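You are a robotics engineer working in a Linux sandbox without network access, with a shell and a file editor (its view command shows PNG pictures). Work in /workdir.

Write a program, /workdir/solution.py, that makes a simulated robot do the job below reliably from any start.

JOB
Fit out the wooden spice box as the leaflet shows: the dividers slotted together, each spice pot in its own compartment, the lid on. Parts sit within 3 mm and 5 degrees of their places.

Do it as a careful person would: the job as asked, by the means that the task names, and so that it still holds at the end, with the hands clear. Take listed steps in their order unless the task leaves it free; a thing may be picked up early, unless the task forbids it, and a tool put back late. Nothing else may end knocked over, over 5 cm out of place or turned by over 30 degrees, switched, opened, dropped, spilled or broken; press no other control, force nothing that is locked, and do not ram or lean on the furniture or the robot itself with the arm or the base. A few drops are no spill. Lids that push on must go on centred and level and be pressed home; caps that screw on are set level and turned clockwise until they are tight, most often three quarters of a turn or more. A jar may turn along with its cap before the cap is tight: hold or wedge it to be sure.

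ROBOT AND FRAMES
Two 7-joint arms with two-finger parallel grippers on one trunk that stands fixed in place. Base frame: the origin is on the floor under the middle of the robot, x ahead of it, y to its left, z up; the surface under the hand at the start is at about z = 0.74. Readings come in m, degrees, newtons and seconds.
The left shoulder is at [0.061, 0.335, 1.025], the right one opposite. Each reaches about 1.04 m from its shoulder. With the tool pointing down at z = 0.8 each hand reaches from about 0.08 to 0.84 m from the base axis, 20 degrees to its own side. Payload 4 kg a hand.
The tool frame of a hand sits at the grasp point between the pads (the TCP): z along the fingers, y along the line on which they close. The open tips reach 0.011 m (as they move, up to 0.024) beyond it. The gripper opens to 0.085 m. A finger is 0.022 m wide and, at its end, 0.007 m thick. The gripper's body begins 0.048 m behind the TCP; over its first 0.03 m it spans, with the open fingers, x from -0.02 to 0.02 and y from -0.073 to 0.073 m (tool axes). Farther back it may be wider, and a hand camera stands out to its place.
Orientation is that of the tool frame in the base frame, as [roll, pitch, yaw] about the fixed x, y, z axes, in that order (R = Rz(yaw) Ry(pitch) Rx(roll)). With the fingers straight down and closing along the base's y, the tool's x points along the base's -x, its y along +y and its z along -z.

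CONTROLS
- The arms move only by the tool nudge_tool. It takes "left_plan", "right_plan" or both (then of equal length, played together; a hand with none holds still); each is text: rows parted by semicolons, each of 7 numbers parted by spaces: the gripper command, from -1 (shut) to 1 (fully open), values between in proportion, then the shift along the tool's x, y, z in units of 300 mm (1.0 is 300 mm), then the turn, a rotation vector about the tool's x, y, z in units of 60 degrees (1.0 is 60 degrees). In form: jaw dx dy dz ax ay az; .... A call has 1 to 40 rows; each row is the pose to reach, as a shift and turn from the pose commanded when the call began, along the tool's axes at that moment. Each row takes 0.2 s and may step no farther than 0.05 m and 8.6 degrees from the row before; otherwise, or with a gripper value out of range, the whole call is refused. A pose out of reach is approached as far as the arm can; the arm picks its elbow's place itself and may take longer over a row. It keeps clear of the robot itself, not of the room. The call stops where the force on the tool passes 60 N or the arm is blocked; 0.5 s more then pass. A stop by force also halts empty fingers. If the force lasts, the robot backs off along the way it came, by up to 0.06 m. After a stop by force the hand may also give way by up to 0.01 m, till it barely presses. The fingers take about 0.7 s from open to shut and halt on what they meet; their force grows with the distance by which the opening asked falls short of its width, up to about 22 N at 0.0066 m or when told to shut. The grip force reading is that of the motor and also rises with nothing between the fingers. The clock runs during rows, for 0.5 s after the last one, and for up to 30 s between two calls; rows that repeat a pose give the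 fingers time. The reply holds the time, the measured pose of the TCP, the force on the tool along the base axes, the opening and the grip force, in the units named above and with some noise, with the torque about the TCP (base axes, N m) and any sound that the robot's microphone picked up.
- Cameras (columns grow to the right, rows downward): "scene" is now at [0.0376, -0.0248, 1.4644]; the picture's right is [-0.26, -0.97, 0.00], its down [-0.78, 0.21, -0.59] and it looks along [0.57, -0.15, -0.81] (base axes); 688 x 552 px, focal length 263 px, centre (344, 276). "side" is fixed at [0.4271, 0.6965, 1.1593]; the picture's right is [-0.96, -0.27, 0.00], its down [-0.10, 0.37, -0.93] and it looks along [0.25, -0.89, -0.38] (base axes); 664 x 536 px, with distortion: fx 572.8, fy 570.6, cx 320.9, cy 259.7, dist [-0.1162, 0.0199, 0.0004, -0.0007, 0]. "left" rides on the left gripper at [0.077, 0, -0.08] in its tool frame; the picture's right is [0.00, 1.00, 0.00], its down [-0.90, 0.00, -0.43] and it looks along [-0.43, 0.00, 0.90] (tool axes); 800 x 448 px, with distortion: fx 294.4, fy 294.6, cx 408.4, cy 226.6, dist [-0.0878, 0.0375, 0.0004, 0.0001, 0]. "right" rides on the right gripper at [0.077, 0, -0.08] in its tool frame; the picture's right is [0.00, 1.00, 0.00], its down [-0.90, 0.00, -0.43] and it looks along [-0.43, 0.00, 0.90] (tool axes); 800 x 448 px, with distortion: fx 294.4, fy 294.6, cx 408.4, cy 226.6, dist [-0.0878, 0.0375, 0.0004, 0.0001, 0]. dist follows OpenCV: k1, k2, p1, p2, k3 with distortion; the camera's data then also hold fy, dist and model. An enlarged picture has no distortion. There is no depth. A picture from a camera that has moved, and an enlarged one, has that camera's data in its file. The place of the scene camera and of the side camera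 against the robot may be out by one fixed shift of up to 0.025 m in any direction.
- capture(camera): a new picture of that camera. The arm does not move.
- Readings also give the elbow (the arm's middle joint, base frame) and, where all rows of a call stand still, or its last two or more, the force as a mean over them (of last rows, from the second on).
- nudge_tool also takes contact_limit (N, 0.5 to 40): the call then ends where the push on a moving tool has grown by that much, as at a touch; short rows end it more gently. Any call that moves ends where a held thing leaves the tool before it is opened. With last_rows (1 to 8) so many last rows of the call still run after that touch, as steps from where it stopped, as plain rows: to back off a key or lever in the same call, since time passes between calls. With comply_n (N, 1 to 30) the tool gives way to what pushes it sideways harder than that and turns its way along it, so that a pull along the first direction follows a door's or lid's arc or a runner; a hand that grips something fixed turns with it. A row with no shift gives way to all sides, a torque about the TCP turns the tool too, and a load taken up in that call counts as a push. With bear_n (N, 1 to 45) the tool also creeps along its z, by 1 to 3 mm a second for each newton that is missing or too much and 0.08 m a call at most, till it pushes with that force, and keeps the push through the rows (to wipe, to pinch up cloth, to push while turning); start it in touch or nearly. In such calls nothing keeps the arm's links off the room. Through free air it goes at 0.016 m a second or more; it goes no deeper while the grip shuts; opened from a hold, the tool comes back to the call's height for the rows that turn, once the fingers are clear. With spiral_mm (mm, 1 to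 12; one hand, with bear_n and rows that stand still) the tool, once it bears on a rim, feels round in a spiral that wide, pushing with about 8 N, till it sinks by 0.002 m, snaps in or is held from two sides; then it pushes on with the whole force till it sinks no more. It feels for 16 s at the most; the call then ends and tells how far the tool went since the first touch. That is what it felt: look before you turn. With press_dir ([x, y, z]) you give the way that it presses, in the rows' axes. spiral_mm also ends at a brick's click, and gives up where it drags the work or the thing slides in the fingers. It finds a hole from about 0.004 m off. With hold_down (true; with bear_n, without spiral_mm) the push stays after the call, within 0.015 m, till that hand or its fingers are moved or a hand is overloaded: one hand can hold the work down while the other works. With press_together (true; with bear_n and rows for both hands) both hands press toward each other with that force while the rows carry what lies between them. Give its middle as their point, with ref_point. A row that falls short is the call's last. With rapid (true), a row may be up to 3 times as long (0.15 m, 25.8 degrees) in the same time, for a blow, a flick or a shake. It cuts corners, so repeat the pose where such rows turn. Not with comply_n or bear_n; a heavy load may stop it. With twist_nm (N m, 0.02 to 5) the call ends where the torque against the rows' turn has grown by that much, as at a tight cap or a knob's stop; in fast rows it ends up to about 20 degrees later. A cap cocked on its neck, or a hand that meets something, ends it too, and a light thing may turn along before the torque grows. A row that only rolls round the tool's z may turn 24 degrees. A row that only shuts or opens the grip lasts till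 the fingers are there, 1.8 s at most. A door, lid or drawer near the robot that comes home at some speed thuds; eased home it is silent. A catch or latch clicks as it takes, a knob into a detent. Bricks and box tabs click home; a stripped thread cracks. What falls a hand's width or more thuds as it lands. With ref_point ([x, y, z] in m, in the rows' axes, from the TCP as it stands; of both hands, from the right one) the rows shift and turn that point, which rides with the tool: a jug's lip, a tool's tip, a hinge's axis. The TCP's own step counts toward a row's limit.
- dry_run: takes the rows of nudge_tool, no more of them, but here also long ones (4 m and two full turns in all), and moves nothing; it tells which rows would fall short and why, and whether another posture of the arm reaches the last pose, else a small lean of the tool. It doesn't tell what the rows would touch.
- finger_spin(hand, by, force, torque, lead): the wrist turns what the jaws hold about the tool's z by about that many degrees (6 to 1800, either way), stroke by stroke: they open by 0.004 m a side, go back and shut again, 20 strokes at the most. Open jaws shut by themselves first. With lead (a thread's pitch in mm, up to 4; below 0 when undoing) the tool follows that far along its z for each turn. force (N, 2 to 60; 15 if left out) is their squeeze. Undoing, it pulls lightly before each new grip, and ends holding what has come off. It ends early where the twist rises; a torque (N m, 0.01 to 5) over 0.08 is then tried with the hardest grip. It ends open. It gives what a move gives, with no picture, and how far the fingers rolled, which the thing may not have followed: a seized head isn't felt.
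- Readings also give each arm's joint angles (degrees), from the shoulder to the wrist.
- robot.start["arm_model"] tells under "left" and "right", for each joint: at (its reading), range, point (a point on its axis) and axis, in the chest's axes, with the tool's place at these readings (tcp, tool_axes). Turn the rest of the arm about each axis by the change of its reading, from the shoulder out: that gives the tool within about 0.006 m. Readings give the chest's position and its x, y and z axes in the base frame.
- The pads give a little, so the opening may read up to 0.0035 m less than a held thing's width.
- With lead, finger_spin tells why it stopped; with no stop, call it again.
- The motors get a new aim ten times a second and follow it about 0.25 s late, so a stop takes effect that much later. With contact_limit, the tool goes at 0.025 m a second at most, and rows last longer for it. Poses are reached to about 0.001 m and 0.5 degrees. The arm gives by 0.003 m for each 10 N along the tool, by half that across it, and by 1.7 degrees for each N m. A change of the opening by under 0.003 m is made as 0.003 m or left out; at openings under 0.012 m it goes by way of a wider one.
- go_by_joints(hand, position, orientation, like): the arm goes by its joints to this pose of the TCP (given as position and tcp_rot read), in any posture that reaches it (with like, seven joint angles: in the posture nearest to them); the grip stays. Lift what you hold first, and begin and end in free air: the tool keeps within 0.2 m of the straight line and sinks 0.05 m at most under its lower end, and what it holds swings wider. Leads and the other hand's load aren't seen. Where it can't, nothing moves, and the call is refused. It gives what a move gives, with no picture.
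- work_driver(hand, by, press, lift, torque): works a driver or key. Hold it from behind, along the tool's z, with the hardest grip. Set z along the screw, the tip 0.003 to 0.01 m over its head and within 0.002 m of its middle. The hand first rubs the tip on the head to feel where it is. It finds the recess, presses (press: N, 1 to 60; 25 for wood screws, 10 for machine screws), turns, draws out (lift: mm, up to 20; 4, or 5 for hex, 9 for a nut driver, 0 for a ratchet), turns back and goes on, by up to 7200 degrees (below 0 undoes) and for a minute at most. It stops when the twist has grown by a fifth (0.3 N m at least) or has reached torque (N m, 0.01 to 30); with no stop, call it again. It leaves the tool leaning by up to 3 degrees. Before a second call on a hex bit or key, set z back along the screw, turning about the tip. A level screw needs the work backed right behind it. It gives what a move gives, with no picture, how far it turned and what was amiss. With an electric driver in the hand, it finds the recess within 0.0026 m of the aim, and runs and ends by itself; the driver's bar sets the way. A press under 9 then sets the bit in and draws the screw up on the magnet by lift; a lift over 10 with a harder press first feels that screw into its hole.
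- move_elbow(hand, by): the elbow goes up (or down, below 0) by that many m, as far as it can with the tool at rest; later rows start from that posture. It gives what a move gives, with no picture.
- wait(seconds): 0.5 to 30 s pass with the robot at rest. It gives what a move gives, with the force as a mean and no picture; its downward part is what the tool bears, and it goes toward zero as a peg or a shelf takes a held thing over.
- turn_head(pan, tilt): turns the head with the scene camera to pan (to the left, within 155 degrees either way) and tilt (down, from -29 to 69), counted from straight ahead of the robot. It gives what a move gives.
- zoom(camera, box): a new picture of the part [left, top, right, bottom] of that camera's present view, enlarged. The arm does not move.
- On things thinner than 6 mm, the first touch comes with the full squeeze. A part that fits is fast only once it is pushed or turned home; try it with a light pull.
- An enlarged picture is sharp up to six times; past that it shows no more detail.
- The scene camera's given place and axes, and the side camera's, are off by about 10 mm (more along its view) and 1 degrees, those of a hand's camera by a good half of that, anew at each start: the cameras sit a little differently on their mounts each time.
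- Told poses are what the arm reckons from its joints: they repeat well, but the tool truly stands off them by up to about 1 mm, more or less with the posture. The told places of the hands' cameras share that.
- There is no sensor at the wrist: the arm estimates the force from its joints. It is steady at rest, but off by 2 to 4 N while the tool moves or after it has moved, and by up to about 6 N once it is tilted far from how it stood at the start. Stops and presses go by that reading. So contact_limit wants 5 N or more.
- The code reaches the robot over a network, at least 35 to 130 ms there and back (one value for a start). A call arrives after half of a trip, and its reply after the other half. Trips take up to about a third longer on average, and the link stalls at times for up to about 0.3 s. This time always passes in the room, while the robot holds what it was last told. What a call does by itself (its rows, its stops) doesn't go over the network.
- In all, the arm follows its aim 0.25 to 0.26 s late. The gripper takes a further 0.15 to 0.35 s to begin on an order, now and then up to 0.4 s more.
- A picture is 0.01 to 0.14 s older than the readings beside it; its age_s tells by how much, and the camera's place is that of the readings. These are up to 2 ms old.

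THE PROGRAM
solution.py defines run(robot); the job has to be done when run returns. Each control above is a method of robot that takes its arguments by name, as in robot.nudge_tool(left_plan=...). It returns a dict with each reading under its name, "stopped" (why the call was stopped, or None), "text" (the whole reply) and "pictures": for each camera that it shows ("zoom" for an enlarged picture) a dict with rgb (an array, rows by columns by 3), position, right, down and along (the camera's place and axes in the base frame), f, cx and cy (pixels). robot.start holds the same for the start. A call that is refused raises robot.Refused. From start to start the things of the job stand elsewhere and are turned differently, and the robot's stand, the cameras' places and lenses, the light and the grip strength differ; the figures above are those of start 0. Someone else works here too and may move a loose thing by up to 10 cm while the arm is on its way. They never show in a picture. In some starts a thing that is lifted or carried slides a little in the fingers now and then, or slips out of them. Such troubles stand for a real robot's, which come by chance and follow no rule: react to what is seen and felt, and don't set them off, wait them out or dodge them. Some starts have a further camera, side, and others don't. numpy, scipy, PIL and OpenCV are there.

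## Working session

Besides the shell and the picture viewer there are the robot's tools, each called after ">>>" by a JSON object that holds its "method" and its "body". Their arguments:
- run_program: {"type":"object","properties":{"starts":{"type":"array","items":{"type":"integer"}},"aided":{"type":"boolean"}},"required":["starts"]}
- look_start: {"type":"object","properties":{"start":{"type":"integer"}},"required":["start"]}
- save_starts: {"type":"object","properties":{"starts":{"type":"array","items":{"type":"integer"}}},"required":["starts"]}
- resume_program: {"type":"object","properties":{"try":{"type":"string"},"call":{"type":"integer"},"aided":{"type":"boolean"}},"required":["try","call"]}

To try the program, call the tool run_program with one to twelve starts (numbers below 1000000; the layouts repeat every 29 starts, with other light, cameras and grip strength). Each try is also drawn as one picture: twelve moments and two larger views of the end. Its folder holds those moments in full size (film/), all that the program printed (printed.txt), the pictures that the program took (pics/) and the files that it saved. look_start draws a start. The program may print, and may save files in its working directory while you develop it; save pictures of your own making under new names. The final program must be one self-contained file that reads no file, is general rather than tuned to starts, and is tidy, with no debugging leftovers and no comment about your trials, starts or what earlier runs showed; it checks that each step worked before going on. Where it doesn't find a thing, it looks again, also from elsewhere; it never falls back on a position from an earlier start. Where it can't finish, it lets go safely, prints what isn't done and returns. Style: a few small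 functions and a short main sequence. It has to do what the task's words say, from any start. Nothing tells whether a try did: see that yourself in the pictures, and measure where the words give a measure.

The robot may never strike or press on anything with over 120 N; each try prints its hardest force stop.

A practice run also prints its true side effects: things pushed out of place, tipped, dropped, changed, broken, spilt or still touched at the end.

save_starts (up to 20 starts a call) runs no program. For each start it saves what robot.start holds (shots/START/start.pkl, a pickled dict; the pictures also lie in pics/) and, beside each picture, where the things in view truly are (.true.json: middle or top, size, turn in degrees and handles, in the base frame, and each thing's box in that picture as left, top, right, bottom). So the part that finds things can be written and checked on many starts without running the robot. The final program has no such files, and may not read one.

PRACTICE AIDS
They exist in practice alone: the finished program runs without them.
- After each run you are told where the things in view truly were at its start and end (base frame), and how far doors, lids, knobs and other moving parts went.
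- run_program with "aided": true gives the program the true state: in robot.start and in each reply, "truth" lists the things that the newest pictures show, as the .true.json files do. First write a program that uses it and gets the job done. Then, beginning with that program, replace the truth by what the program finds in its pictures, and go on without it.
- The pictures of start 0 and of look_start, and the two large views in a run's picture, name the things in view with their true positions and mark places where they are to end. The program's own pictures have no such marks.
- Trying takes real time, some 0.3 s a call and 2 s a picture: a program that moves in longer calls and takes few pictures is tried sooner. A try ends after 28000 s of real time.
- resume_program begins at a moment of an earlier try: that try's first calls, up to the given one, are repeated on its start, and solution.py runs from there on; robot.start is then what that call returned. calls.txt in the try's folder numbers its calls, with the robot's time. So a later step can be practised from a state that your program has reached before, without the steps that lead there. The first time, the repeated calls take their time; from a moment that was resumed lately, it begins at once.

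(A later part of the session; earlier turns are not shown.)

```bash
cd /workdir && ls && wc -l p1_vision.py p2_things.py p3_arm.py p4_job.py && cat build.py && cat p4_job.py
```

```text
aided1.py
aided2.py
an1.py
an2.py
an3.py
base.py
build.py
cal0.npy
cal0.py
col.pkl
dev_tail.py
dv.py
exp1.py
geo.py
kin.py
lg.py
mont.py
nt.sh
p1_vision.py
p2_old.py
p2_things.py
p3_arm.py
p3_old.py
p4_job.py
p4_old.py
pics
runs
shots
solution.py
st_meas.py
start0
summ.py
t_cal.py
t_col.py
t_common.py
t_div.py
t_end.py
t_end2.py
t_glob.py
t_lid.py
t_plan.py
t_pot0.py
t_pot1.py
trims.pkl
v
x_knob.py
  204 p1_vision.py
   86 p2_things.py
  138 p3_arm.py
  329 p4_job.py
  757 total
import sys,re
src=''.join(open(f).read() for f in ('p1_vision.py','p2_things.py','p3_arm.py','p4_job.py'))
if sys.argv[1]=='dev': src+=open('dev_tail.py').read()
else: src=''.join(l for l in src.splitlines(True) if not l.strip().startswith('note(') and not l.rstrip().endswith('# dev'))
open('solution.py','w').write(src)
compile(src,'solution.py','exec')
print(len(src.splitlines()),'lines')


# ---------------------------------------------------------------- finding the things

# Finger tip poses (x, y, z, heading, lean) to look around from.
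BOX_LOOKOUTS = [(0.52, 0.0, 1.05, -10, 28), (0.58, 0.12, 1.05, -45, 28), (0.45, -0.1, 1.05, -20, 32)]
RACK_LOOKOUTS = [(0.54, 0.33, 1.05, -80, 26), (0.42, 0.25, 1.05, 0, 26), (0.62, 0.2, 1.05, -45, 26)]
LID_LOOKOUTS = [(0.68, 0.27, 1.02, 0, 28), (0.5, 0.25, 1.05, 0, 26), (0.55, 0.05, 1.05, -20, 28)]
POT_LOOKOUTS = [(0.66, -0.02, 1.0, 15, 30), (0.42, 0.0, 1.0, 15, 26), (0.40, -0.18, 1.0, -10, 26),
                (0.40, -0.34, 1.0, -30, 26), (0.56, -0.30, 1.0, -25, 26), (0.74, -0.30, 1.0, -20, 30)]
# The same from the middle of the box's rim, for finding how a camera sits.
TRIM_POSES = {"left": [(-0.05, 0, 0.17, 0, 26), (-0.03, 0.05, 0.09, 0, 26), (-0.02, -0.04, 0.11, -20, 28),
                       (0.04, 0.05, 0.09, -85, 30), (-0.04, 0.05, 0.13, -85, 30)],
              "right": [(-0.05, -0.02, 0.17, 20, 26), (-0.04, 0.04, 0.09, 20, 28), (-0.01, -0.06, 0.09, 25, 26),
                        (-0.03, 0.03, 0.11, -25, 28)]}


def candidates(arm, shape, height, lookouts, cell):
    """Looks around from one pose after another; yields what still looks like the shape from right above."""
    yaws = np.arange(-shape.period / 2, shape.period / 2, 2)
    arm.opening = 0.085
    for lookout in lookouts:
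        arm.travel(hand(*lookout))
        view, = arm.look()
        for guess, _ in search(view, shape, at_height(view.camera, height), 0.3, yaws, cell, 2):
            arm.travel(hand(min(guess[0, 3] - 0.05, FRONT), guess[1, 3], 1.0, -15, 28))
            (place, score), = search(arm.look()[0], shape, guess, 0.04, yaws, cell)
            note("cand", place, score)
            if score > 0.4:
                yield place


def trim_camera(arm, box):
    """Finds how the hand's camera really sits by looking at the box from several sides. Returns the box's place."""
    views, arm.opening = [], 0.085
    for x, y, z, heading, lean in TRIM_POSES[arm.side]:
        arm.travel(hand(box[0, 3] + x, box[1, 3] + y, RIM + z, heading, lean))
        views += arm.look()
    box, share, trim = fit(views, BOX.outline, box, FLAT, (0.025, 0.018, 0.012, 0.008, 0.005, 0.003, 0.002, 0.001, 0.001),
                           np.repeat([0.002, 0.001], 3))
    note("trim", box, share, (to_twist(trim) * 1000).round(1))
    if share < 0.75 or norm(trim[:3, 3]) > 0.03:
        return None
    arm.trim = arm.trim @ trim
    return box


def find_box(arm):
    for guess in candidates(arm, BOX, RIM, BOX_LOOKOUTS, 0.004):
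        box = trim_camera(arm, guess)
        if box is not None:
            return box
    raise Trouble("the box is not to be seen")


def in_box(box, place):
    return np.abs((inv(box) @ place)[:2, 3]).max() < 0.125


def find_dividers(arm, box):
    """The places of the dividers that stand outside the box, by name."""
    for shape in (RACK, STRIP):
        for guess in candidates(arm, shape, DIVIDER.rest, RACK_LOOKOUTS, 0.002):
            if in_box(box, guess):
                continue
            if shape is RACK:
                guess = guess @ pose(y=RACK_PITCH / 2)
            heading = wrap(yaw_of(guess) + 45, 180) - 45
            arm.travel(hand(guess[0, 3], guess[1, 3], 0.95, heading, 26) @ pose(x=-0.03))
            views = arm.look()
            row = [measure(views, STRIP, guess @ pose(y=k * RACK_PITCH), 0.008) for k in range(-3, 4)]
            marks = [(slot_mark(views[0], place), place) for place in row if place is not None and not in_box(box, place)]
            note("marks", guess, [round(float(mark), 2) for mark, _ in marks])
            if marks:
                return {LOWER: [place for mark, place in marks if mark > 0.12],
                        UPPER: [place for mark, place in marks if mark <= 0.12]}
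    return {}


def find_lid(arm, box):
    for guess in candidates(arm, LID_FRAME, LID.rest, LID_LOOKOUTS, 0.003):
        if not in_box(box, guess):
            return {"lid": [guess]}
    return {}


def find_pots(arm, box):
    """The places of the pots that stand on the table and in the box, by name."""
    pots, arm.opening = [], 0.085
    for lookout in POT_LOOKOUTS:
        arm.travel(hand(*lookout))
        view, = arm.look()
        around = at_height(view.camera, POT.rest)
        inside = search(view, RINGS, box @ pose(z=POT_PLACES["salt"][2, 3]), 0.08, [0], 0.001, 9)
        outside = search(view, RINGS, around, 0.3, [0], 0.001, 18)
        for place, score in inside + [found for found in outside if not in_box(box, found[0])]:
            if score > 0.4:
                same = [pot for pot in pots if apart(pot[0][1], place) < 0.012] or [[]]
                if not same[0]:
                    pots += same
                same[0].append((score, place, spice_misfits(view, place)))
    best = [max(pot, key=lambda sighting: sighting[0]) for pot in pots]
    misfits = np.array([np.median([sighting[2] for sighting in pot], 0) for pot in pots]).reshape(-1, len(SPICES))
    doubts = np.array([max(0.75 - score, 0) * 2 + 0.3 / len(pot) for (score, _, _), pot in zip(best, pots)])
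    cost = misfits + doubts[:, None]
    found = [(list(SPICES)[k], best[i][1], cost[i, k], len(pots[i])) for i, k in zip(*linear_sum_assignment(cost))]
    for name, place, c, n in found:
        note("pot " + name, place, c, n)
    return {name: [place] for name, place, c, n in found if c < 1.0}


# ---------------------------------------------------------------- handling a part

def ends_of(part, place):
    return carry(place, np.array([[0.0995, 0, 0], [-0.0995, 0, 0]])) if part is DIVIDER else ()


def inspect(arm, part, guess, grasp, box):
    """Goes over a part with the hand turned as it would take it, and measures it."""
    arm.opening = part.opening + 0.04 * (part is DIVIDER)
    arm.travel(arm.aimed(at_height(guess @ grasp, CLEAR), guess[:3, 3]))
    if part is DIVIDER and in_box(box, guess):  # the walls fix it lengthwise
        place = measure(arm.look(), SEATED_STRIP, guess, 0.004)
        if place is not None:
            place = place @ pose(x=(inv(place) @ guess)[0, 3])
    else:
        place = measure(arm.look(ends_of(part, guess)), part.shape, guess, 0.012, FLAT if part is POT else LEVEL)
    if place is None or abs(place[2, 3] - guess[2, 3]) > 0.002:
        raise Missing("it is not where it should be")
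    return place


def pick(arm, part, place, grasp):
    """Grips a part that is seen to stand still. Returns its pose in the tool's frame."""
    arm.opening = part.opening
    for _ in range(2):
        arm.settle(pose(z=0.035) @ place @ grasp)
        seen = measure(arm.look(), part.shape, place, 0.006)
        if seen is None or apart(seen, place) > 0.003:
            raise Missing("it has moved")
        place = seen
    if arm.lower(arm.tool[2, 3] - (place @ grasp)[2, 3], 8):
        raise Trouble("the fingers met something")
    arm.set_fingers(0)
    if not holds(arm, part):
        raise Trouble("the grip missed")
    return check_hold(arm, part, inv(arm.tool) @ place, 0.003)


def holds(arm, part):
    return arm.opening == 0 and -0.004 < arm.width - part.width < 0.002


def check_hold(arm, part, hold, play):
    """Checks that a part is still in the hand, and within some play of its pose there. Returns that pose."""
    if not holds(arm, part):
        raise Trouble("it slipped out")
    if part is POT:  # the fingers hide it, and centre it
        return hold
    views = arm.look(ends_of(part, arm.tool @ hold))
    guess = views[0].tool @ hold
    if part is LID:
        seen = measure(views, part.shape, guess, play + 0.002, FREE, np.arange(0, 0.01, 0.001))
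    else:
        seen = measure(views, HELD_STRIP, guess, play + 0.002)
    if seen is not None: note("hold", seen, (to_twist(inv(guess) @ seen) * 1000).round(2))  # dev
    if seen is None or apart(seen, guess) > play:
        raise Trouble("it slid in the fingers")
    return inv(views[0].tool) @ seen


def measure_box(arm, box):
    seen = measure(arm.look(), BOX, box, 0.003, LEVEL)
    if seen is None:
        raise BoxMoved("the box is not where it was")
    return seen


def put(arm, part, hold, box, spot):
    """Carries the part in the hand over the box and lowers it into its place. Returns the box's place."""
    foot = pose(z=-part.hang)
    arm.travel(at_height(box @ spot, RIM + 0.015) @ inv(hold @ foot), box[0, 3] - 0.05 if part is LID else FRONT)
    if part is LID:
        hold = check_hold(arm, part, hold, 0.006)
    else:
        check_hold(arm, part, hold, 0.0006)
        box = measure_box(arm, box)
    arm.settle(at_height(box @ spot, box[2, 3] + 0.003), hold @ foot)
    note("entry", arm.tool @ hold, (to_twist(inv(box @ spot) @ arm.tool @ hold @ foot) * 1000).round(1))
    if part is DIVIDER:
        if arm.lower(0.012, 8):
            raise Trouble("it catches on the rim")
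        note("entered", arm.tool @ hold, (to_twist(inv(box @ spot) @ arm.tool @ hold @ foot) * 1000).round(1))
        check_hold(arm, part, hold, 0.0013)
    arm.lower((arm.tool @ hold)[2, 3] - (box @ spot)[2, 3] + 0.004, 8)
    note("seat", arm.tool @ hold, (to_twist(inv(box @ spot) @ arm.tool @ hold) * 1000).round(1))
    if (arm.tool @ hold)[2, 3] > (box @ spot)[2, 3] + (0.012 if part is POT else 0.002):
        raise Trouble("it does not go home")
    if part is DIVIDER:
        check_hold(arm, part, hold, 0.002)
    return box


def put_back(arm, origin):
    """Sets the thing in the hand down where it was taken."""
    arm.travel(at_height(origin, CLEAR), min(arm.tool[0, 3], FRONT))
    arm.settle(pose(z=0.04) @ origin)
    arm.lower(0.042, 8)


def transfer(arm, part, source, grasp, box, spot):
    """Moves a part to its spot in the box. Returns the box's place."""
    try:
        hold = pick(arm, part, source, grasp)
        origin = arm.tool
        try:
            return put(arm, part, hold, box, spot)
        except Trouble as trouble:
            note("trouble " + str(trouble), arm.tool)
            if holds(arm, part):
                put_back(arm, origin)
            raise
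    finally:
        arm.set_fingers(part.opening)
        arm.move(at_height(arm.tool, CLEAR), step=0.02)


# ---------------------------------------------------------------- the job

LOWER, UPPER = "divider with its slots up", "divider with its slots down"
DIVIDER_STEPS = [(LOWER, DIVIDER, spot) for spot in LOWER_PLACES] + [(UPPER, DIVIDER, spot) for spot in UPPER_PLACES]
POT_STEPS = [(name, POT, spot) for name, spot in POT_PLACES.items()]
LID_STEP = ("lid", LID, LID_PLACE)


class Bench:
    """The two arms, and where the box and the parts were last seen."""

    def __init__(self, robot):
        self.left = Arm(robot, "left", hand(0.45, 0.35, 1.03, 0, 25))
        self.right = Arm(robot, "right", hand(0.42, -0.30, 1.05, -10, 25))
        self.box, self.seen = None, {}

    def use(self, arm):
        (self.left if arm is self.right else self.right).park()
        if arm.twisted:
            arm.park()
        return arm

    def prepare(self):
        self.left.unfold()
        self.right.unfold()
        self.box = find_box(self.left)
        if trim_camera(self.use(self.right), self.box) is None:
            raise Trouble("the right hand's camera does not show the box")

    def locate(self, name, part):
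        """Where the next part of a name is; looks around if that is not known."""
        if not self.seen.get(name):
            if part is POT:
                self.seen = find_pots(self.use(self.right), self.box)
            else:
                self.seen = (find_lid if part is LID else find_dividers)(self.use(self.left), self.box)
        if not self.seen.get(name):
            raise Missing("it is not to be seen")
        return self.seen[name][0]

    def sits(self, place, spot):
        return apart(place, self.box @ spot) < 0.002 and place[2, 3] < (self.box @ spot)[2, 3] + 0.002

    def bring(self, part, place, spot):
        """Measures a part, and moves it to its spot unless it sits there. Returns where it is seen then."""
        own = self.right if part is POT else self.left
        plans = {arm: plan_grasp(arm, part, place, self.box @ spot) for arm in (self.left, self.right)}
        arm = self.use(min(plans, key=lambda arm: plans[arm][0] + 5 * (arm is not own)))
        _, grasp, turn = plans[arm]
        if part is LID:
            arm.travel(at_height(self.box @ spot @ turn @ grasp, CLEAR))
            self.box = measure_box(arm, self.box)
        place = inspect(arm, part, place, grasp, self.box)
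        if self.sits(place, spot):
            return place
        self.box = transfer(arm, part, place, grasp, self.box, spot @ turn)
        return inspect(arm, part, self.box @ spot @ turn, grasp, self.box)

    def install(self, name, part, spot):
        """Brings a part to its spot, and tries again till it is seen to sit there."""
        for _ in range(12):
            try:
                self.seen[name][0] = place = self.bring(part, self.locate(name, part), spot)
                note("DONE " + name, place, ((place - self.box @ spot)[:3, 3] * 1000).round(1))
                if self.sits(place, spot):
                    del self.seen[name][0]
                    return
            except Trouble as trouble:
                print(f"{name}: {trouble}")
                if isinstance(trouble, Missing):
                    self.seen = {}
                if isinstance(trouble, BoxMoved):
                    self.box = find_box(self.use(self.left))
        raise Trouble(f"the {name} is not in its place")

    def stray_pots(self):
        """Looks over all pots once more; returns the steps that have to be done again."""
        self.seen = find_pots(self.use(self.right), self.box)
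        return [(name, part, spot) for name, part, spot in POT_STEPS
                if not any(self.sits(place, spot) for place in self.seen.get(name, ()))]

    def clear_away(self):
        for arm in (self.left, self.right):
            try:
                arm.park()
            except Trouble as trouble:
                print(trouble)


def run(robot):
    bench = Bench(robot)
    try:
        bench.prepare()
        for step in DIVIDER_STEPS + POT_STEPS:
            bench.install(*step)
        for step in bench.stray_pots():
            bench.install(*step)
        bench.install(*LID_STEP)
        print("The spice box is fitted out.")
    except (Trouble, robot.Refused) as trouble:
        print(f"Not finished: {trouble}")
    bench.clear_away()
```

```bash
cd /workdir && cat p1_vision.py p2_things.py
```

```text
"""Fits out the spice box as its leaflet shows: dividers, pots, lid."""
from collections import namedtuple

import cv2
import numpy as np
from numpy.linalg import inv, norm
from scipy.ndimage import gaussian_filter1d
from scipy.optimize import linear_sum_assignment
from scipy.spatial.transform import Rotation

UP = np.array([0.0, 0.0, 1.0])


# ---------------------------------------------------------------- poses (4 x 4, metres and degrees)

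def matrix(axes, position):
    out = np.eye(4)
    out[:3, :3], out[:3, 3] = axes, position
    return out


def pose(x=0.0, y=0.0, z=0.0, yaw=0.0):
    return matrix(Rotation.from_euler("z", yaw, degrees=True).as_matrix(), [x, y, z])


def from_twist(twist):
    return matrix(Rotation.from_rotvec(twist[3:]).as_matrix(), twist[:3])


def to_twist(place):
    return np.r_[place[:3, 3], Rotation.from_matrix(place[:3, :3]).as_rotvec()]


def carry(place, points):
    return points @ place[:3, :3].T + place[:3, 3]


def at_height(place, z):
    return pose(z=z - place[2, 3]) @ place


def yaw_of(place):
    return np.degrees(np.arctan2(place[1, 0], place[0, 0]))


def tilt_of(place):
    return np.degrees(np.arccos(min(place[2, 2], 1.0)))


def apart(a, b):
    """Distance between two places, seen from above."""
    return norm(a[:2, 3] - b[:2, 3])


def wrap(angle, period):
    return (angle + period / 2) % period - period / 2


# ---------------------------------------------------------------- outlines: rows of point, outward normal, by-hue flag

def line(x, y, z, nx, ny, by_hue=0):
    return np.column_stack(np.broadcast_arrays(x, y, z, nx, ny, 0, by_hue)).astype(float)


def moved(outline, place):
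    return np.column_stack([carry(place, outline[:, :3]), outline[:, 3:6] @ place[:3, :3].T, outline[:, 6]])


def square(half, z=0.0):
    side = line(half, np.linspace(0.005 - half, half - 0.005, 60), z, 1, 0)
    return np.vstack([moved(side, pose(yaw=yaw)) for yaw in (0, 90, 180, 270)])


def circle(radius, z=0.0):
    angle = np.linspace(0, 2 * np.pi, 72, endpoint=False)
    return line(radius * np.cos(angle), radius * np.sin(angle), z, np.cos(angle), np.sin(angle))


def strip(side_points, end_points, end_x=0.0995, end_z=-0.0036):
    half = np.vstack([line(np.linspace(-0.094, 0.094, side_points), 0.003, 0, 0, 1),
                      line(end_x, np.linspace(-0.0015, 0.0015, end_points), end_z, 1, 0, by_hue=1)])
    return np.vstack([half, moved(half, pose(yaw=180))])


# ---------------------------------------------------------------- seeing

def camera_pose(picture):
    axes = np.column_stack([picture["right"], picture["down"], picture["along"]])
    return matrix(Rotation.from_matrix(axes).as_matrix(), picture["position"])


class View:
    """A hand camera's picture that tells the colour of any point of the room."""

    def __init__(self, picture, camera, tool, width):
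        self.rgb = cv2.GaussianBlur(picture["rgb"].astype(np.float32), (0, 0), 0.6)
        self.camera, self.tool, self.width = camera, tool, width
        self.focal = np.array([picture["f"], picture.get("fy", picture["f"])])
        self.centre = np.array([picture["cx"], picture["cy"]]) - 0.5
        self.lens = picture.get("dist", [0] * 5)

    def pixels(self, points):
        local = carry(inv(self.camera), points)
        x, y = np.moveaxis(np.clip(local[..., :2] / np.maximum(local[..., 2:], 1e-3), -3, 3), -1, 0)
        k1, k2, p1, p2, k3 = self.lens
        r = x * x + y * y
        gain = 1 + r * (k1 + r * (k2 + r * k3))
        return self.centre + self.focal * np.stack([x * gain + 2 * p1 * x * y + p2 * (r + 2 * x * x),
                                                    y * gain + 2 * p2 * x * y + p1 * (r + 2 * y * y)], -1)

    def behind_fingers(self, points):
        eye = carry(inv(self.tool), self.camera[:3, 3])
        ray = carry(inv(self.tool), points) - eye
        hit = eye + ray * (0.015 - eye[0]) / np.minimum(ray[..., :1], -1e-6)
        y, z = np.abs(hit[..., 1]) - self.width / 2, hit[..., 2]
        outer = np.interp(z, [-0.055, -0.018, -0.012, 0.02], [0.058, 0.036, 0.019, 0.012])
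        return (z < 0.02) & (y < outer) & ((y > -0.17 * self.width - 0.001) | (z < -0.045))

    def colours(self, points):
        """RGB at a grid (rows x columns x 3) of points; NaN where they are out of sight."""
        out = cv2.remap(self.rgb, self.pixels(points).astype(np.float32), None, cv2.INTER_LINEAR,
                        borderValue=(np.nan,) * 3)
        out[self.behind_fingers(points)] = np.nan
        return out


def search(view, shape, around, reach, yaws, cell, count=1):
    """The places within reach of `around`, at its height, where a shape's outline fits best, with their scores."""
    size = int(norm(shape.outline[:, :2], axis=1).max() / cell) + 2
    span = cell * np.arange(-int(reach / cell) - size, int(reach / cell) + size + 1)
    xs, ys = around[0, 3] + span, around[1, 3] + span
    plan = view.colours(np.stack(np.broadcast_arrays(xs[:, None], ys, around[2, 3]), -1))
    plan = np.log(plan + 25 if shape.tint is None else np.maximum(plan @ shape.tint, 0) + 25)
    slope = np.nan_to_num(cv2.Sobel(plan, -1, 0, 1) + 1j * cv2.Sobel(plan, -1, 1, 0))
    if shape.tint is None:
        power, field = 2, (slope ** 2).sum(2) / ((np.abs(slope) ** 2).sum(2) + 0.1)
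    else:
        power, field = 1, shape.outward * slope / np.sqrt(np.abs(slope) ** 2 + 0.3)
    scores = []
    for yaw in yaws:
        turned = moved(shape.outline, pose(yaw=yaw))
        kernel = np.zeros((2 * size + 1,) * 2, complex)
        np.add.at(kernel, tuple(np.rint(turned[:, :2] / cell).astype(int).T + size),
                  (turned[:, 3] + 1j * turned[:, 4]) ** power / len(turned))
        scores.append(sum(cv2.filter2D(part(field), -1, part(kernel).copy())
                          for part in (np.real, np.imag))[size:-size, size:-size])
    best, turn, found = np.max(scores, 0), np.argmax(scores, 0), []
    for _ in range(count):
        i, j = np.unravel_index(best.argmax(), best.shape)
        found.append((pose(xs[i + size], ys[j + size], around[2, 3], yaws[turn[i, j]]), best[i, j]))
        cv2.circle(best, (int(j), int(i)), int(0.048 / cell), -1, -1)
    return found


def edges(view, outline, reach):
    """For the outline's points in sight: the normal of the sight plane through the edge seen near each,
    how far that plane lies from the point, and a weight that is zero where there is no edge."""
    points, normals = outline[:, :3], outline[:, 3:6]
    eye = view.camera[:3, 3]
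    step = 0.5 * np.median((points - eye) @ view.camera[:3, 2]) / view.focal[0]
    n = max(int(reach / step), 3) + 4
    profile = view.colours(points[:, None] + step * np.arange(-n, n + 1)[:, None] * normals[:, None])
    seen = np.isfinite(profile).all((1, 2))
    points, normals, by_hue, profile = points[seen], normals[seen], outline[seen, 6], profile[seen]
    slope = gaussian_filter1d(profile, 1.2, axis=1, order=1)
    inside = profile[:, :1] / (norm(profile[:, :1], axis=2, keepdims=True) + 1)
    slope -= 0.75 * by_hue[:, None, None] * (slope * inside).sum(2, keepdims=True) * inside
    strength = norm(slope, axis=2)
    k = strength[:, 3:-3].argmax(1) + 3
    before, peak, after = (strength[np.arange(len(k)), k + d] for d in (-1, 0, 1))
    offset = step * (k - n + np.clip(0.5 * (before - after) / np.minimum(before - 2 * peak + after, -1e-6), -1, 1))
    planes = np.cross(points + offset[:, None] * normals - eye, np.cross(UP, normals))
    planes /= norm(planes, axis=1, keepdims=True)
    found = (peak > 1.2) & (peak >= np.maximum(before, after))
    return points, planes, offset * (planes * normals).sum(1), found * (0.0003 / step) ** 2


def levers(points, planes, frame):
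    """How a small twist of a frame moves points that ride with it toward the planes."""
    local = planes @ frame[:3, :3]
    return np.hstack([local, np.cross(carry(inv(frame), points), local)])


def fit(views, outline, place, slack, reaches=(0.003, 0.0015, 0.001), mount_slack=np.zeros(6)):
    """Moves a place, by about its slack (a twist), till the outline lies on the edges in the views.
    With mount_slack the cameras' common error is found too. Returns the place, the share of the
    outline in sight that fits, and that error."""
    scale, first, state = np.r_[slack, mount_slack], [view.camera for view in views], np.zeros(12)
    for reach in reaches:
        now, rows = place @ from_twist(scale[:6] * state[:6]), []
        for view, camera in zip(views, first):
            view.camera = camera @ from_twist(scale[6:] * state[6:])
            points, planes, gaps, trust = edges(view, moved(outline, now), reach)
            rows.append(np.column_stack([levers(points, planes, now), -levers(points, planes, view.camera),
                                         gaps, trust]))
        rows = np.vstack(rows)
        gains, gaps, trust = rows[:, :12] * scale, rows[:, 12], rows[:, 13]
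        change = np.zeros(12)
        for spread in np.geomspace(reach, max(reach / 6, 0.0002), 8):
            weights = trust / (spread ** 2 + (gaps - gains @ change) ** 2)
            change = np.linalg.solve(gains.T * weights @ gains + np.eye(12), gains.T * weights @ gaps - state)
        state += change
    share = ((trust > 0) & (np.abs(gaps - gains @ change) < 0.0006)).sum() / max(len(rows), len(outline) / 5)
    return place @ from_twist(scale[:6] * state[:6]), share, from_twist(scale[6:] * state[6:])


# ---------------------------------------------------------------- the things of the job

# tint: the mix of R, G, B in which the edges show (None: any change of colour); outward: +1 if it rises outward.
Shape = namedtuple("Shape", "outline tint outward period")
DARK_WOOD, LIGHT_WOOD = np.float32([0, 0.4, 0.6]), np.float32([1, 0, -1])
BOX = Shape(square(0.108), DARK_WOOD, 1, 90)
LID_RIM = Shape(square(0.108), DARK_WOOD, 1, 90)
LID_FRAME = Shape(np.vstack([square(0.108), square(0.090) * [1, 1, 1, -1, -1, 1, 1]]), DARK_WOOD, 1, 90)
STRIP = Shape(strip(40, 25), LIGHT_WOOD, -1, 180)
HELD_STRIP = STRIP._replace(outline=strip(40, 25, 0.0972, 0))  # from near by, the top of the end's bevel shows
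SEATED_STRIP = STRIP._replace(outline=strip(40, 0))
RINGS = Shape(np.vstack([circle(0.0237), circle(0.0259)]), None, 0, 5)
RACK_PITCH = 0.034
RACK = Shape(np.vstack([moved(strip(60, 15), pose(y=RACK_PITCH * (k - 1.5))) for k in range(4)]), LIGHT_WOOD, -1, 180)

FLAT = np.array([0.005, 0.005, 0, 0, 0, 0.03])
LEVEL = np.array([0.005, 0.005, 0.003, 0, 0, 0.03])
FREE = np.array([0.005, 0.005, 0.003, 0.03, 0.03, 0.03])

# A part's origin is the middle of its outline. rest: its height as laid out; hang: how far the part reaches below it;
# grip: the height of the fingers' lowest corner over it; grip_period: the hand may take it every so many degrees.
Part = namedtuple("Part", "shape rest hang grip grip_period opening width")
TABLE, RIM, PITCH = 0.740, 0.808, 0.066
DIVIDER = Part(STRIP, 0.789, 0.038, -0.023, 180, 0.020, 0.006)
POT = Part(RINGS, 0.7767, 0.0367, 0.0015, 5, 0.026, 0.013)
LID = Part(LID_RIM, 0.7547, 0.0147, 0.002, 5, 0.036, 0.022)

# Places in the box, from the middle of its rim, in the leaflet's order. Pots go with the colour of their spice.
LOWER_PLACES = [pose(x, 0, -0.021, -90) for x in (PITCH / 2, -PITCH / 2)]
UPPER_PLACES = [pose(0, y, -0.021, 0) for y in (-PITCH / 2, PITCH / 2)]
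SPICES = {"turmeric": (0.96, 0.71, 0.06), "chilli": (0.60, 0.20, 0.12), "coriander": (0.81, 0.69, 0.45),
          "cardamom": (0.42, 0.54, 0.24), "salt": (0.97, 0.98, 0.98), "mustard": (0.24, 0.22, 0.19),
          "cumin": (0.46, 0.34, 0.23), "rock salt": (1.00, 0.67, 0.72), "mace": (0.82, 0.40, 0.13)}
POT_PLACES = {name: pose(PITCH * (1 - k // 3), PITCH * (1 - k % 3), -0.0223) for k, name in enumerate(SPICES)}
LID_PLACE = pose(z=0.0087)


class Trouble(Exception):
    """A step did not work."""


class Missing(Trouble):
    """A part has to be looked for again."""


class BoxMoved(Missing):
    """The box has to be looked for again."""


def measure(views, shape, guess, reach=0.012, slack=FLAT, sags=(0,)):
    """The place of a thing near a guessed place, or that much lower; None if the views don't show it there."""
    round_ = shape is RINGS
    yaws = yaw_of(guess) + (np.zeros(1) if round_ else np.arange(-5, 5.1, 1.0))
    place, score = max((search(views[0], shape, pose(z=-sag) @ guess, reach, yaws, 0.0005 if round_ else 0.001)[0]
                        for sag in sags), key=lambda found: found[1])
    place = place @ pose(yaw=-yaw_of(guess)) @ matrix(guess[:3, :3], 0)
    place, share, _ = fit(views, shape.outline, place, slack * [1, 1, 1, 1, 1, not round_],
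                          (0.001, 0.001) if round_ else (0.003, 0.0015, 0.001))
    return place if (score > 0.3 and share > 0.4 if round_ else score > 0.15 and share > 0.6) else None


def slot_mark(view, place):
    """How plainly a divider's top edge is broken where its slots lie."""
    along = np.arange(-0.012, 0.0121, 0.001)
    points = np.stack(np.broadcast_arrays(np.array([[-PITCH / 2], [PITCH / 2]]) + along, 0, 0), -1)
    tone = np.log(view.colours(carry(place, points)) + 10)
    ramp = np.linspace(tone[:, :3].mean(1), tone[:, -3:].mean(1), len(along), axis=1)
    return np.nan_to_num(norm(tone - ramp, axis=2).mean(1)).max()


def spice_misfits(view, place):
    """How unlike each spice the top of a pot looks, taken against the white of the table."""
    def mean_of(points, low, high):
        colours = view.colours(points).reshape(-1, 3)
        colours = colours[np.isfinite(colours[:, 0])]
        return colours[np.argsort(colours.min(1))][int(low * len(colours)):int(high * len(colours)) + 1].mean(0)

    def tone(colour):
        r, g, b = np.log(np.asarray(colour) + 0.1).T
        return np.stack([r - g, 0.7 * (g - b), 0.2 * (r + g + b)], -1)

    top = mean_of(carry(place, np.stack([circle(r)[:, :3] for r in (0.011, 0.014, 0.017, 0.02)])), 0.1, 0.5)
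    white = mean_of(carry(place, np.stack([circle(r)[:, :3] for r in np.arange(0.04, 0.2, 0.02)])), 0.6, 0.9)
    return norm(tone(top / white) - tone(list(SPICES.values())), axis=1)
```

```bash
cd /workdir && cat p3_arm.py dev_tail.py dv.py nt.sh
```

```text
# ---------------------------------------------------------------- the arms

FINGERS, WRIST = 0.0235, 0.333  # from the finger tips back to the TCP, and to the wrist
CLEAR = 0.90                    # a height of the TCP at which the fingers pass over all things of the job
FRONT = 0.76                    # the leaflet stands behind this x
SMALLEST_STEPS = np.repeat([0.001, np.radians(0.5)], 3)
LEANS = np.arange(26, 44)
TURNS = np.arange(0, 360, 5)


def hand(x, y, z, heading, lean):
    """The tool pose with the finger tips at a point, leaning forward toward the heading."""
    axes = Rotation.from_euler("ZYX", [heading, -lean, 180], degrees=True).as_matrix()
    return matrix(axes, np.array([x, y, z]) - FINGERS * axes[:, 2])


class Arm:
    def __init__(self, robot, side, home):
        self.robot, self.side, self.home = robot, side, home
        self.opening = 0.085
        self.read(robot.start)
        self.camera_to_tool = []  # as told with each picture
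        self.trim = np.eye(4)     # from the camera's told pose to its true one

    def read(self, reply):
        turn = Rotation.from_euler("xyz", reply[self.side + "_tcp_rot"], degrees=True)
        self.tool = matrix(turn.as_matrix(), reply[self.side + "_position"])
        self.width = reply[self.side + "_width"]
        self.twisted = abs(reply[self.side + "_joint angles"][2]) > 30
        return reply.get("stopped")

    def unfold(self):
        """Swings the arm into its plain posture, with the hand at home and the camera in front."""
        angles = Rotation.from_matrix(self.home[:3, :3]).as_euler("xyz", degrees=True)
        try:
            self.read(self.robot.go_by_joints(hand=self.side, position=self.home[:3, 3].tolist(),
                                              orientation=angles.tolist(), like=[0, 0, 0, 110, 0, 50, 0]))
        except self.robot.Refused:
            self.move(self.home)

    def move(self, goal, step=0.04, **options):
        """Goes straight to a pose. Tells whether it ended at a touch, if contact_limit is given."""
        twist = to_twist(inv(self.tool) @ goal)
        count = int(max(norm(twist[:3]) / step, norm(twist[3:]) / 0.13)) + 1
        shares = np.minimum(np.arange(1, count + 3) / count, 1)
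        rows = ["%.4f " % (self.opening / 0.0425 - 1) + " ".join("%.5f" % value for value in row)
                for row in np.outer(shares, twist / np.repeat([0.3, np.pi / 3], 3))]
        stopped = self.read(self.robot.nudge_tool(**{self.side + "_plan": "; ".join(rows)}, **options))
        if stopped and not (options and "as was asked" in stopped):
            raise Trouble(f"the {self.side} arm stopped: {stopped}")
        return bool(stopped)

    def set_fingers(self, opening):
        self.opening = opening
        self.move(self.tool)

    def lower(self, depth, force):
        return self.move(pose(z=-depth) @ self.tool, step=0.004, contact_limit=force)

    def settle(self, goal, rider=np.eye(4)):
        """Brings a frame that rides with the tool as near to a pose as the arm's smallest steps allow."""
        self.move(goal @ inv(rider), step=0.015)
        for _ in range(6):
            now = self.tool @ rider
            error = np.r_[(goal - now)[:3, 3], to_twist(goal @ inv(now))[3:]] / SMALLEST_STEPS
            steps = from_twist(np.where(np.abs(error) > 0.55, error, 0) * SMALLEST_STEPS)
            if np.abs(error).max() <= 0.55:
                return
            self.move(matrix(steps[:3, :3] @ self.tool[:3, :3], steps[:3, 3] + self.tool[:3, 3]))

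    def travel(self, goal, front=FRONT):
        """Goes to a pose over the things on the table; sideways only before the line x = front."""
        if self.tool[2, 3] < min(goal[2, 3], CLEAR) - 0.005:
            self.move(at_height(self.tool, min(goal[2, 3], CLEAR)), step=0.02)
        if abs(self.tool[1, 3] - goal[1, 3]) > 0.05:
            for end in (self.tool, goal):
                if end[0, 3] > front:
                    self.move(pose(x=front - end[0, 3]) @ end)
        self.move(goal)

    def park(self):
        if norm((self.tool - self.home)[:3, 3]) > 0.01:
            self.travel(self.home)
        if self.twisted:
            self.unfold()

    def view_of(self, reply, name):
        picture = reply["pictures"][name]
        told = camera_pose(picture)
        self.camera_to_tool.append(to_twist(inv(told) @ self.tool))
        return View(picture, told @ self.trim, told @ from_twist(np.mean(self.camera_to_tool, 0)), self.width)

    def aimed(self, tool, point):
        """A tool pose, shifted level till the camera looks straight at a point."""
        camera = tool @ inv(from_twist(np.mean(self.camera_to_tool, 0)))
        middle = camera[:3, 3] + camera[:3, 2] * (point[2] - camera[2, 3]) / camera[2, 2]
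        return pose(*(point - middle)) @ tool

    def look(self, details=()):
        """A picture of the hand's camera, and an enlarged one of each of the given points that it shows."""
        views = [self.view_of(self.robot.capture(camera=self.side), self.side)]
        corner = np.array(views[0].rgb.shape[1::-1]) - (160, 90)
        for point in details:
            if np.isfinite(views[0].colours(point[None, None])).all():
                left, top = np.clip(views[0].pixels(point) - (80, 45), 0, corner).astype(int).tolist()
                reply = self.robot.zoom(camera=self.side, box=[left, top, left + 160, top + 90])
                views.append(self.view_of(reply, "zoom"))
        return views

    def strain(self, place, headings):
        """How awkward it is to take something at a place, for each lean (rows) and heading (columns)."""
        right = self.side == "right"
        headings, leans = wrap(headings, 360), LEANS[:, None]
        h, l = np.radians(headings), np.radians(leans)
        x = place[0, 3] - WRIST * np.sin(l) * np.cos(h) - 0.061
        y = place[1, 3] - WRIST * np.sin(l) * np.sin(h) - (-0.335 if right else 0.335)
        z = WRIST * np.cos(l) - 1.025
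        swing = headings - np.degrees(np.arctan2(y, x))
        limits = [norm([x, y, 0 * x + z + 0.87], axis=0) - 0.70, 0.31 - norm([x, y, 0 * x + z + 0.77], axis=0),
                  0.14 - x, (np.abs(headings + (25 if right else 45)) - (75 if right else 87)) / 500]
        if right:  # a wall runs along this side: keep the elbow and the camera in
            limits += [0.0019 * np.maximum(swing + 45, 0) - 0.6 * y - 0.045,
                       (place[1, 3] < -0.36) * (33 - leans) / 500]
        return (200 * sum(np.maximum(limit, 0) for limit in limits)
                + ((swing + 25 * right) / 90) ** 2 + (leans - LEANS[0]) / 30)


def plan_grasp(arm, part, source, goal):
    """The easiest way to carry a part: its strain, the tool's pose on the part, and the part's turn at the goal."""
    first, last = yaw_of(source) + TURNS, yaw_of(goal) + TURNS
    allowed = (TURNS[:, None] % part.grip_period == 0) & ((TURNS[:, None] - TURNS) % part.shape.period == 0)
    cost = (arm.strain(source, first)[:, :, None] + arm.strain(goal, last)[:, None]
            + np.where(allowed, (wrap(first[:, None] - last, 360) / 120) ** 2, np.inf))
    lean, start, end = np.unravel_index(cost.argmin(), cost.shape)
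    tips = part.grip + 0.011 * np.sin(np.radians(LEANS[lean]))
    return cost.min(), pose(yaw=TURNS[start]) @ hand(0.005, 0, tips, 0, LEANS[lean]), pose(yaw=TURNS[end] - TURNS[start])


# ======================= development logging =======================
import pickle, time, traceback, sys
np.set_printoptions(suppress=True, linewidth=200)
LOG, NOTES, STATE = [], [], dict(truth=[], n=0, t=0)

def note(tag, place, *rest):
    near = sorted(STATE['truth'], key=lambda t: norm(np.array(t['centre'][:2]) - place[:2, 3]))[:1]
    tr = ''.join(' ~%s d%s y%s t%s z%s' % (t['name'], ((place[:2, 3] - t['centre'][:2]) * 1000).round(1), t['yaw'], t['tilt'], t['foot_top_z'][1]) for t in near)
    NOTES.append('%d t%.0f %s %s y%.1f %s%s' % (STATE['n'], STATE['t'], tag, place[:3, 3].round(4), yaw_of(place), ' '.join(('%.2f' % r if isinstance(r, (float, np.floating)) else str(r)) for r in rest), tr))

class Proxy:
    def __init__(s, robot):
        s.r, s.start, s.Refused = robot, robot.start, robot.Refused
    def __getattr__(s, name):
        def call(**kw):
            rep = getattr(s.r, name)(**kw)
            STATE['n'] += 1
            STATE['t'] = rep.get('time', STATE['t'])
            stack = [f.name for f in traceback.extract_stack()[:-1]]
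            e = dict(n=STATE['n'], call=name, kw=kw, tag='/'.join(stack[stack.index('_run') + 1:]) if '_run' in stack else '/'.join(stack[-5:]), rep={k: v for k, v in rep.items() if k not in ('pictures', 'truth')})
            if rep.get('pictures'):
                pic = list(rep['pictures'].values())[0]
                e['pic'] = {k: v for k, v in pic.items() if k != 'rgb'}
                e['truth'] = STATE['truth'] = rep.get('truth', [])
            if rep.get('stopped') and 'as was asked' not in rep['stopped']:
                NOTES.append('%d STOP %s' % (STATE['n'], rep['stopped']))
            LOG.append(e)
            return rep
        return call

_view_of = Arm.view_of
def view_of(self, reply, name):
    v = _view_of(self, reply, name)
    v.n = STATE['n']
    LOG[-1].update(camera=v.camera, tool=v.tool, width=v.width, side=self.side)
    return v
Arm.view_of = view_of

_measure, _fit, _search = measure, fit, search
def fit(*a, **k):
    out = _fit(*a, **k); STATE['share'] = out[1]; return out
def search(*a, **k):
    out = _search(*a, **k); STATE['score'] = max(STATE.get('score', 0), out[0][1]); return out
def measure(views, shape, guess, *a, **k):
    STATE['score'] = 0
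    out = _measure(views, shape, guess, *a, **k)
    name = [n for n, v in globals().items() if v is shape][0]
    LOG[-1].setdefault('measures', []).append(dict(views=[v.n for v in views], shape=name, guess=guess, a=a, k=k, out=out, score=STATE['score'], share=STATE['share']))
    who = sys._getframe(1).f_code.co_name
    note('  m %s %s%s' % (who, name, ' NONE' * (out is None)), guess if out is None else out, STATE['score'], STATE['share'], '' if out is None else ((out - guess)[:3, 3] * 1000).round(2))
    return out

_print = print
def print(*a):
    _print(STATE['n'], *a); NOTES.append('%d PRINT ' % STATE['n'] + ' '.join(map(str, a)))

_main = run
def _run(robot):
    _main(Proxy(robot))
def run(robot):
    t0 = time.time()
    try:
        _run(robot)
    finally:
        _print('calls', STATE['n'], 'robot s', STATE['t'], 'real s', int(time.time() - t0))
        pickle.dump(LOG, open('log.pkl', 'wb'))
        open('notes.txt', 'w').write('\n'.join(NOTES) + '\n')
import pickle,glob,time,json,sys
exec(''.join(open(f).read() for f in('p1_vision.py','p2_things.py','p3_arm.py')))
from mont import mont
np.set_printoptions(suppress=True,linewidth=200)
def tool_of(rep,side): return matrix(Rotation.from_euler('xyz',rep[side+'_tcp_rot'],degrees=True).as_matrix(),rep[side+'_position'])
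def load(d):
    d=d if d.startswith('runs') else 'runs/'+d
    L=pickle.load(open(d+'/log.pkl','rb'))
    F=sorted((f for f in glob.glob(d+'/pics/*.png') if '/000_' not in f),key=lambda f:int(f.split('/')[-1].split('_')[0]))
    for e,f in zip([e for e in L if 'pic' in e],F): e['file']=f
    return {e['n']:e for e in L}
def rgb(e): return cv2.imread(e['file'])[...,::-1]
def view(e): return View(dict(e['pic'],rgb=rgb(e)),e['camera'],e['tool'],e['width'])
def draw(v,outl,im=None,col=(255,0,255),k=1):
    if im is None: im=cv2.resize(np.clip(v.rgb,0,255).astype(np.uint8),None,fx=k,fy=k,interpolation=cv2.INTER_CUBIC)
    for p,h in zip(v.pixels(outl[:,:3]),v.behind_fingers(outl[:,:3])):
        if not h and np.abs(p).max()<5000: cv2.circle(im,tuple(np.rint((p+.5)*k-.5).astype(int).tolist()),1,col,-1)
    return im
def show(L,ns,out='v/a.png',cols=2,scale=1,marks=True):
    ims=[]
    for n in ns:
        e=L[n];im=np.ascontiguousarray(rgb(e))
        if marks and 'camera' in e:
            v=view(e)
            for f in L.values():
                for m in f.get('measures',[]):
                    if n in m['views']: draw(v,moved(globals()[m['shape']].outline[::2],m['guess'] if m['out'] is None else m['out']),im,(255,0,0) if m['out'] is None else (0,255,255))
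        ims.append(im[...,::-1])
    mont(ims,out,cols,scale,labels=[f"{n} {L[n]['tag'].split('/')[-3:-1]}" for n in ns])
def true(e,name,near=None):
    c=[t for t in e['truth'] if t['name']==name]
    if near is not None and c: return min(c,key=lambda t:norm(np.array(t['centre'][:2])-near[:2]))
    return c[0] if c else None
#!/bin/bash
# nt.sh run from to [exclude]
awk -v a=$2 -v b=$3 '$1>=a && $1<=b' runs/$1/notes.txt | grep -v "${4:-find_dividers}" | sed 's/slotted divider/div/; s/divider with its slots/div/; s/  */ /g' | cut -c1-165
```

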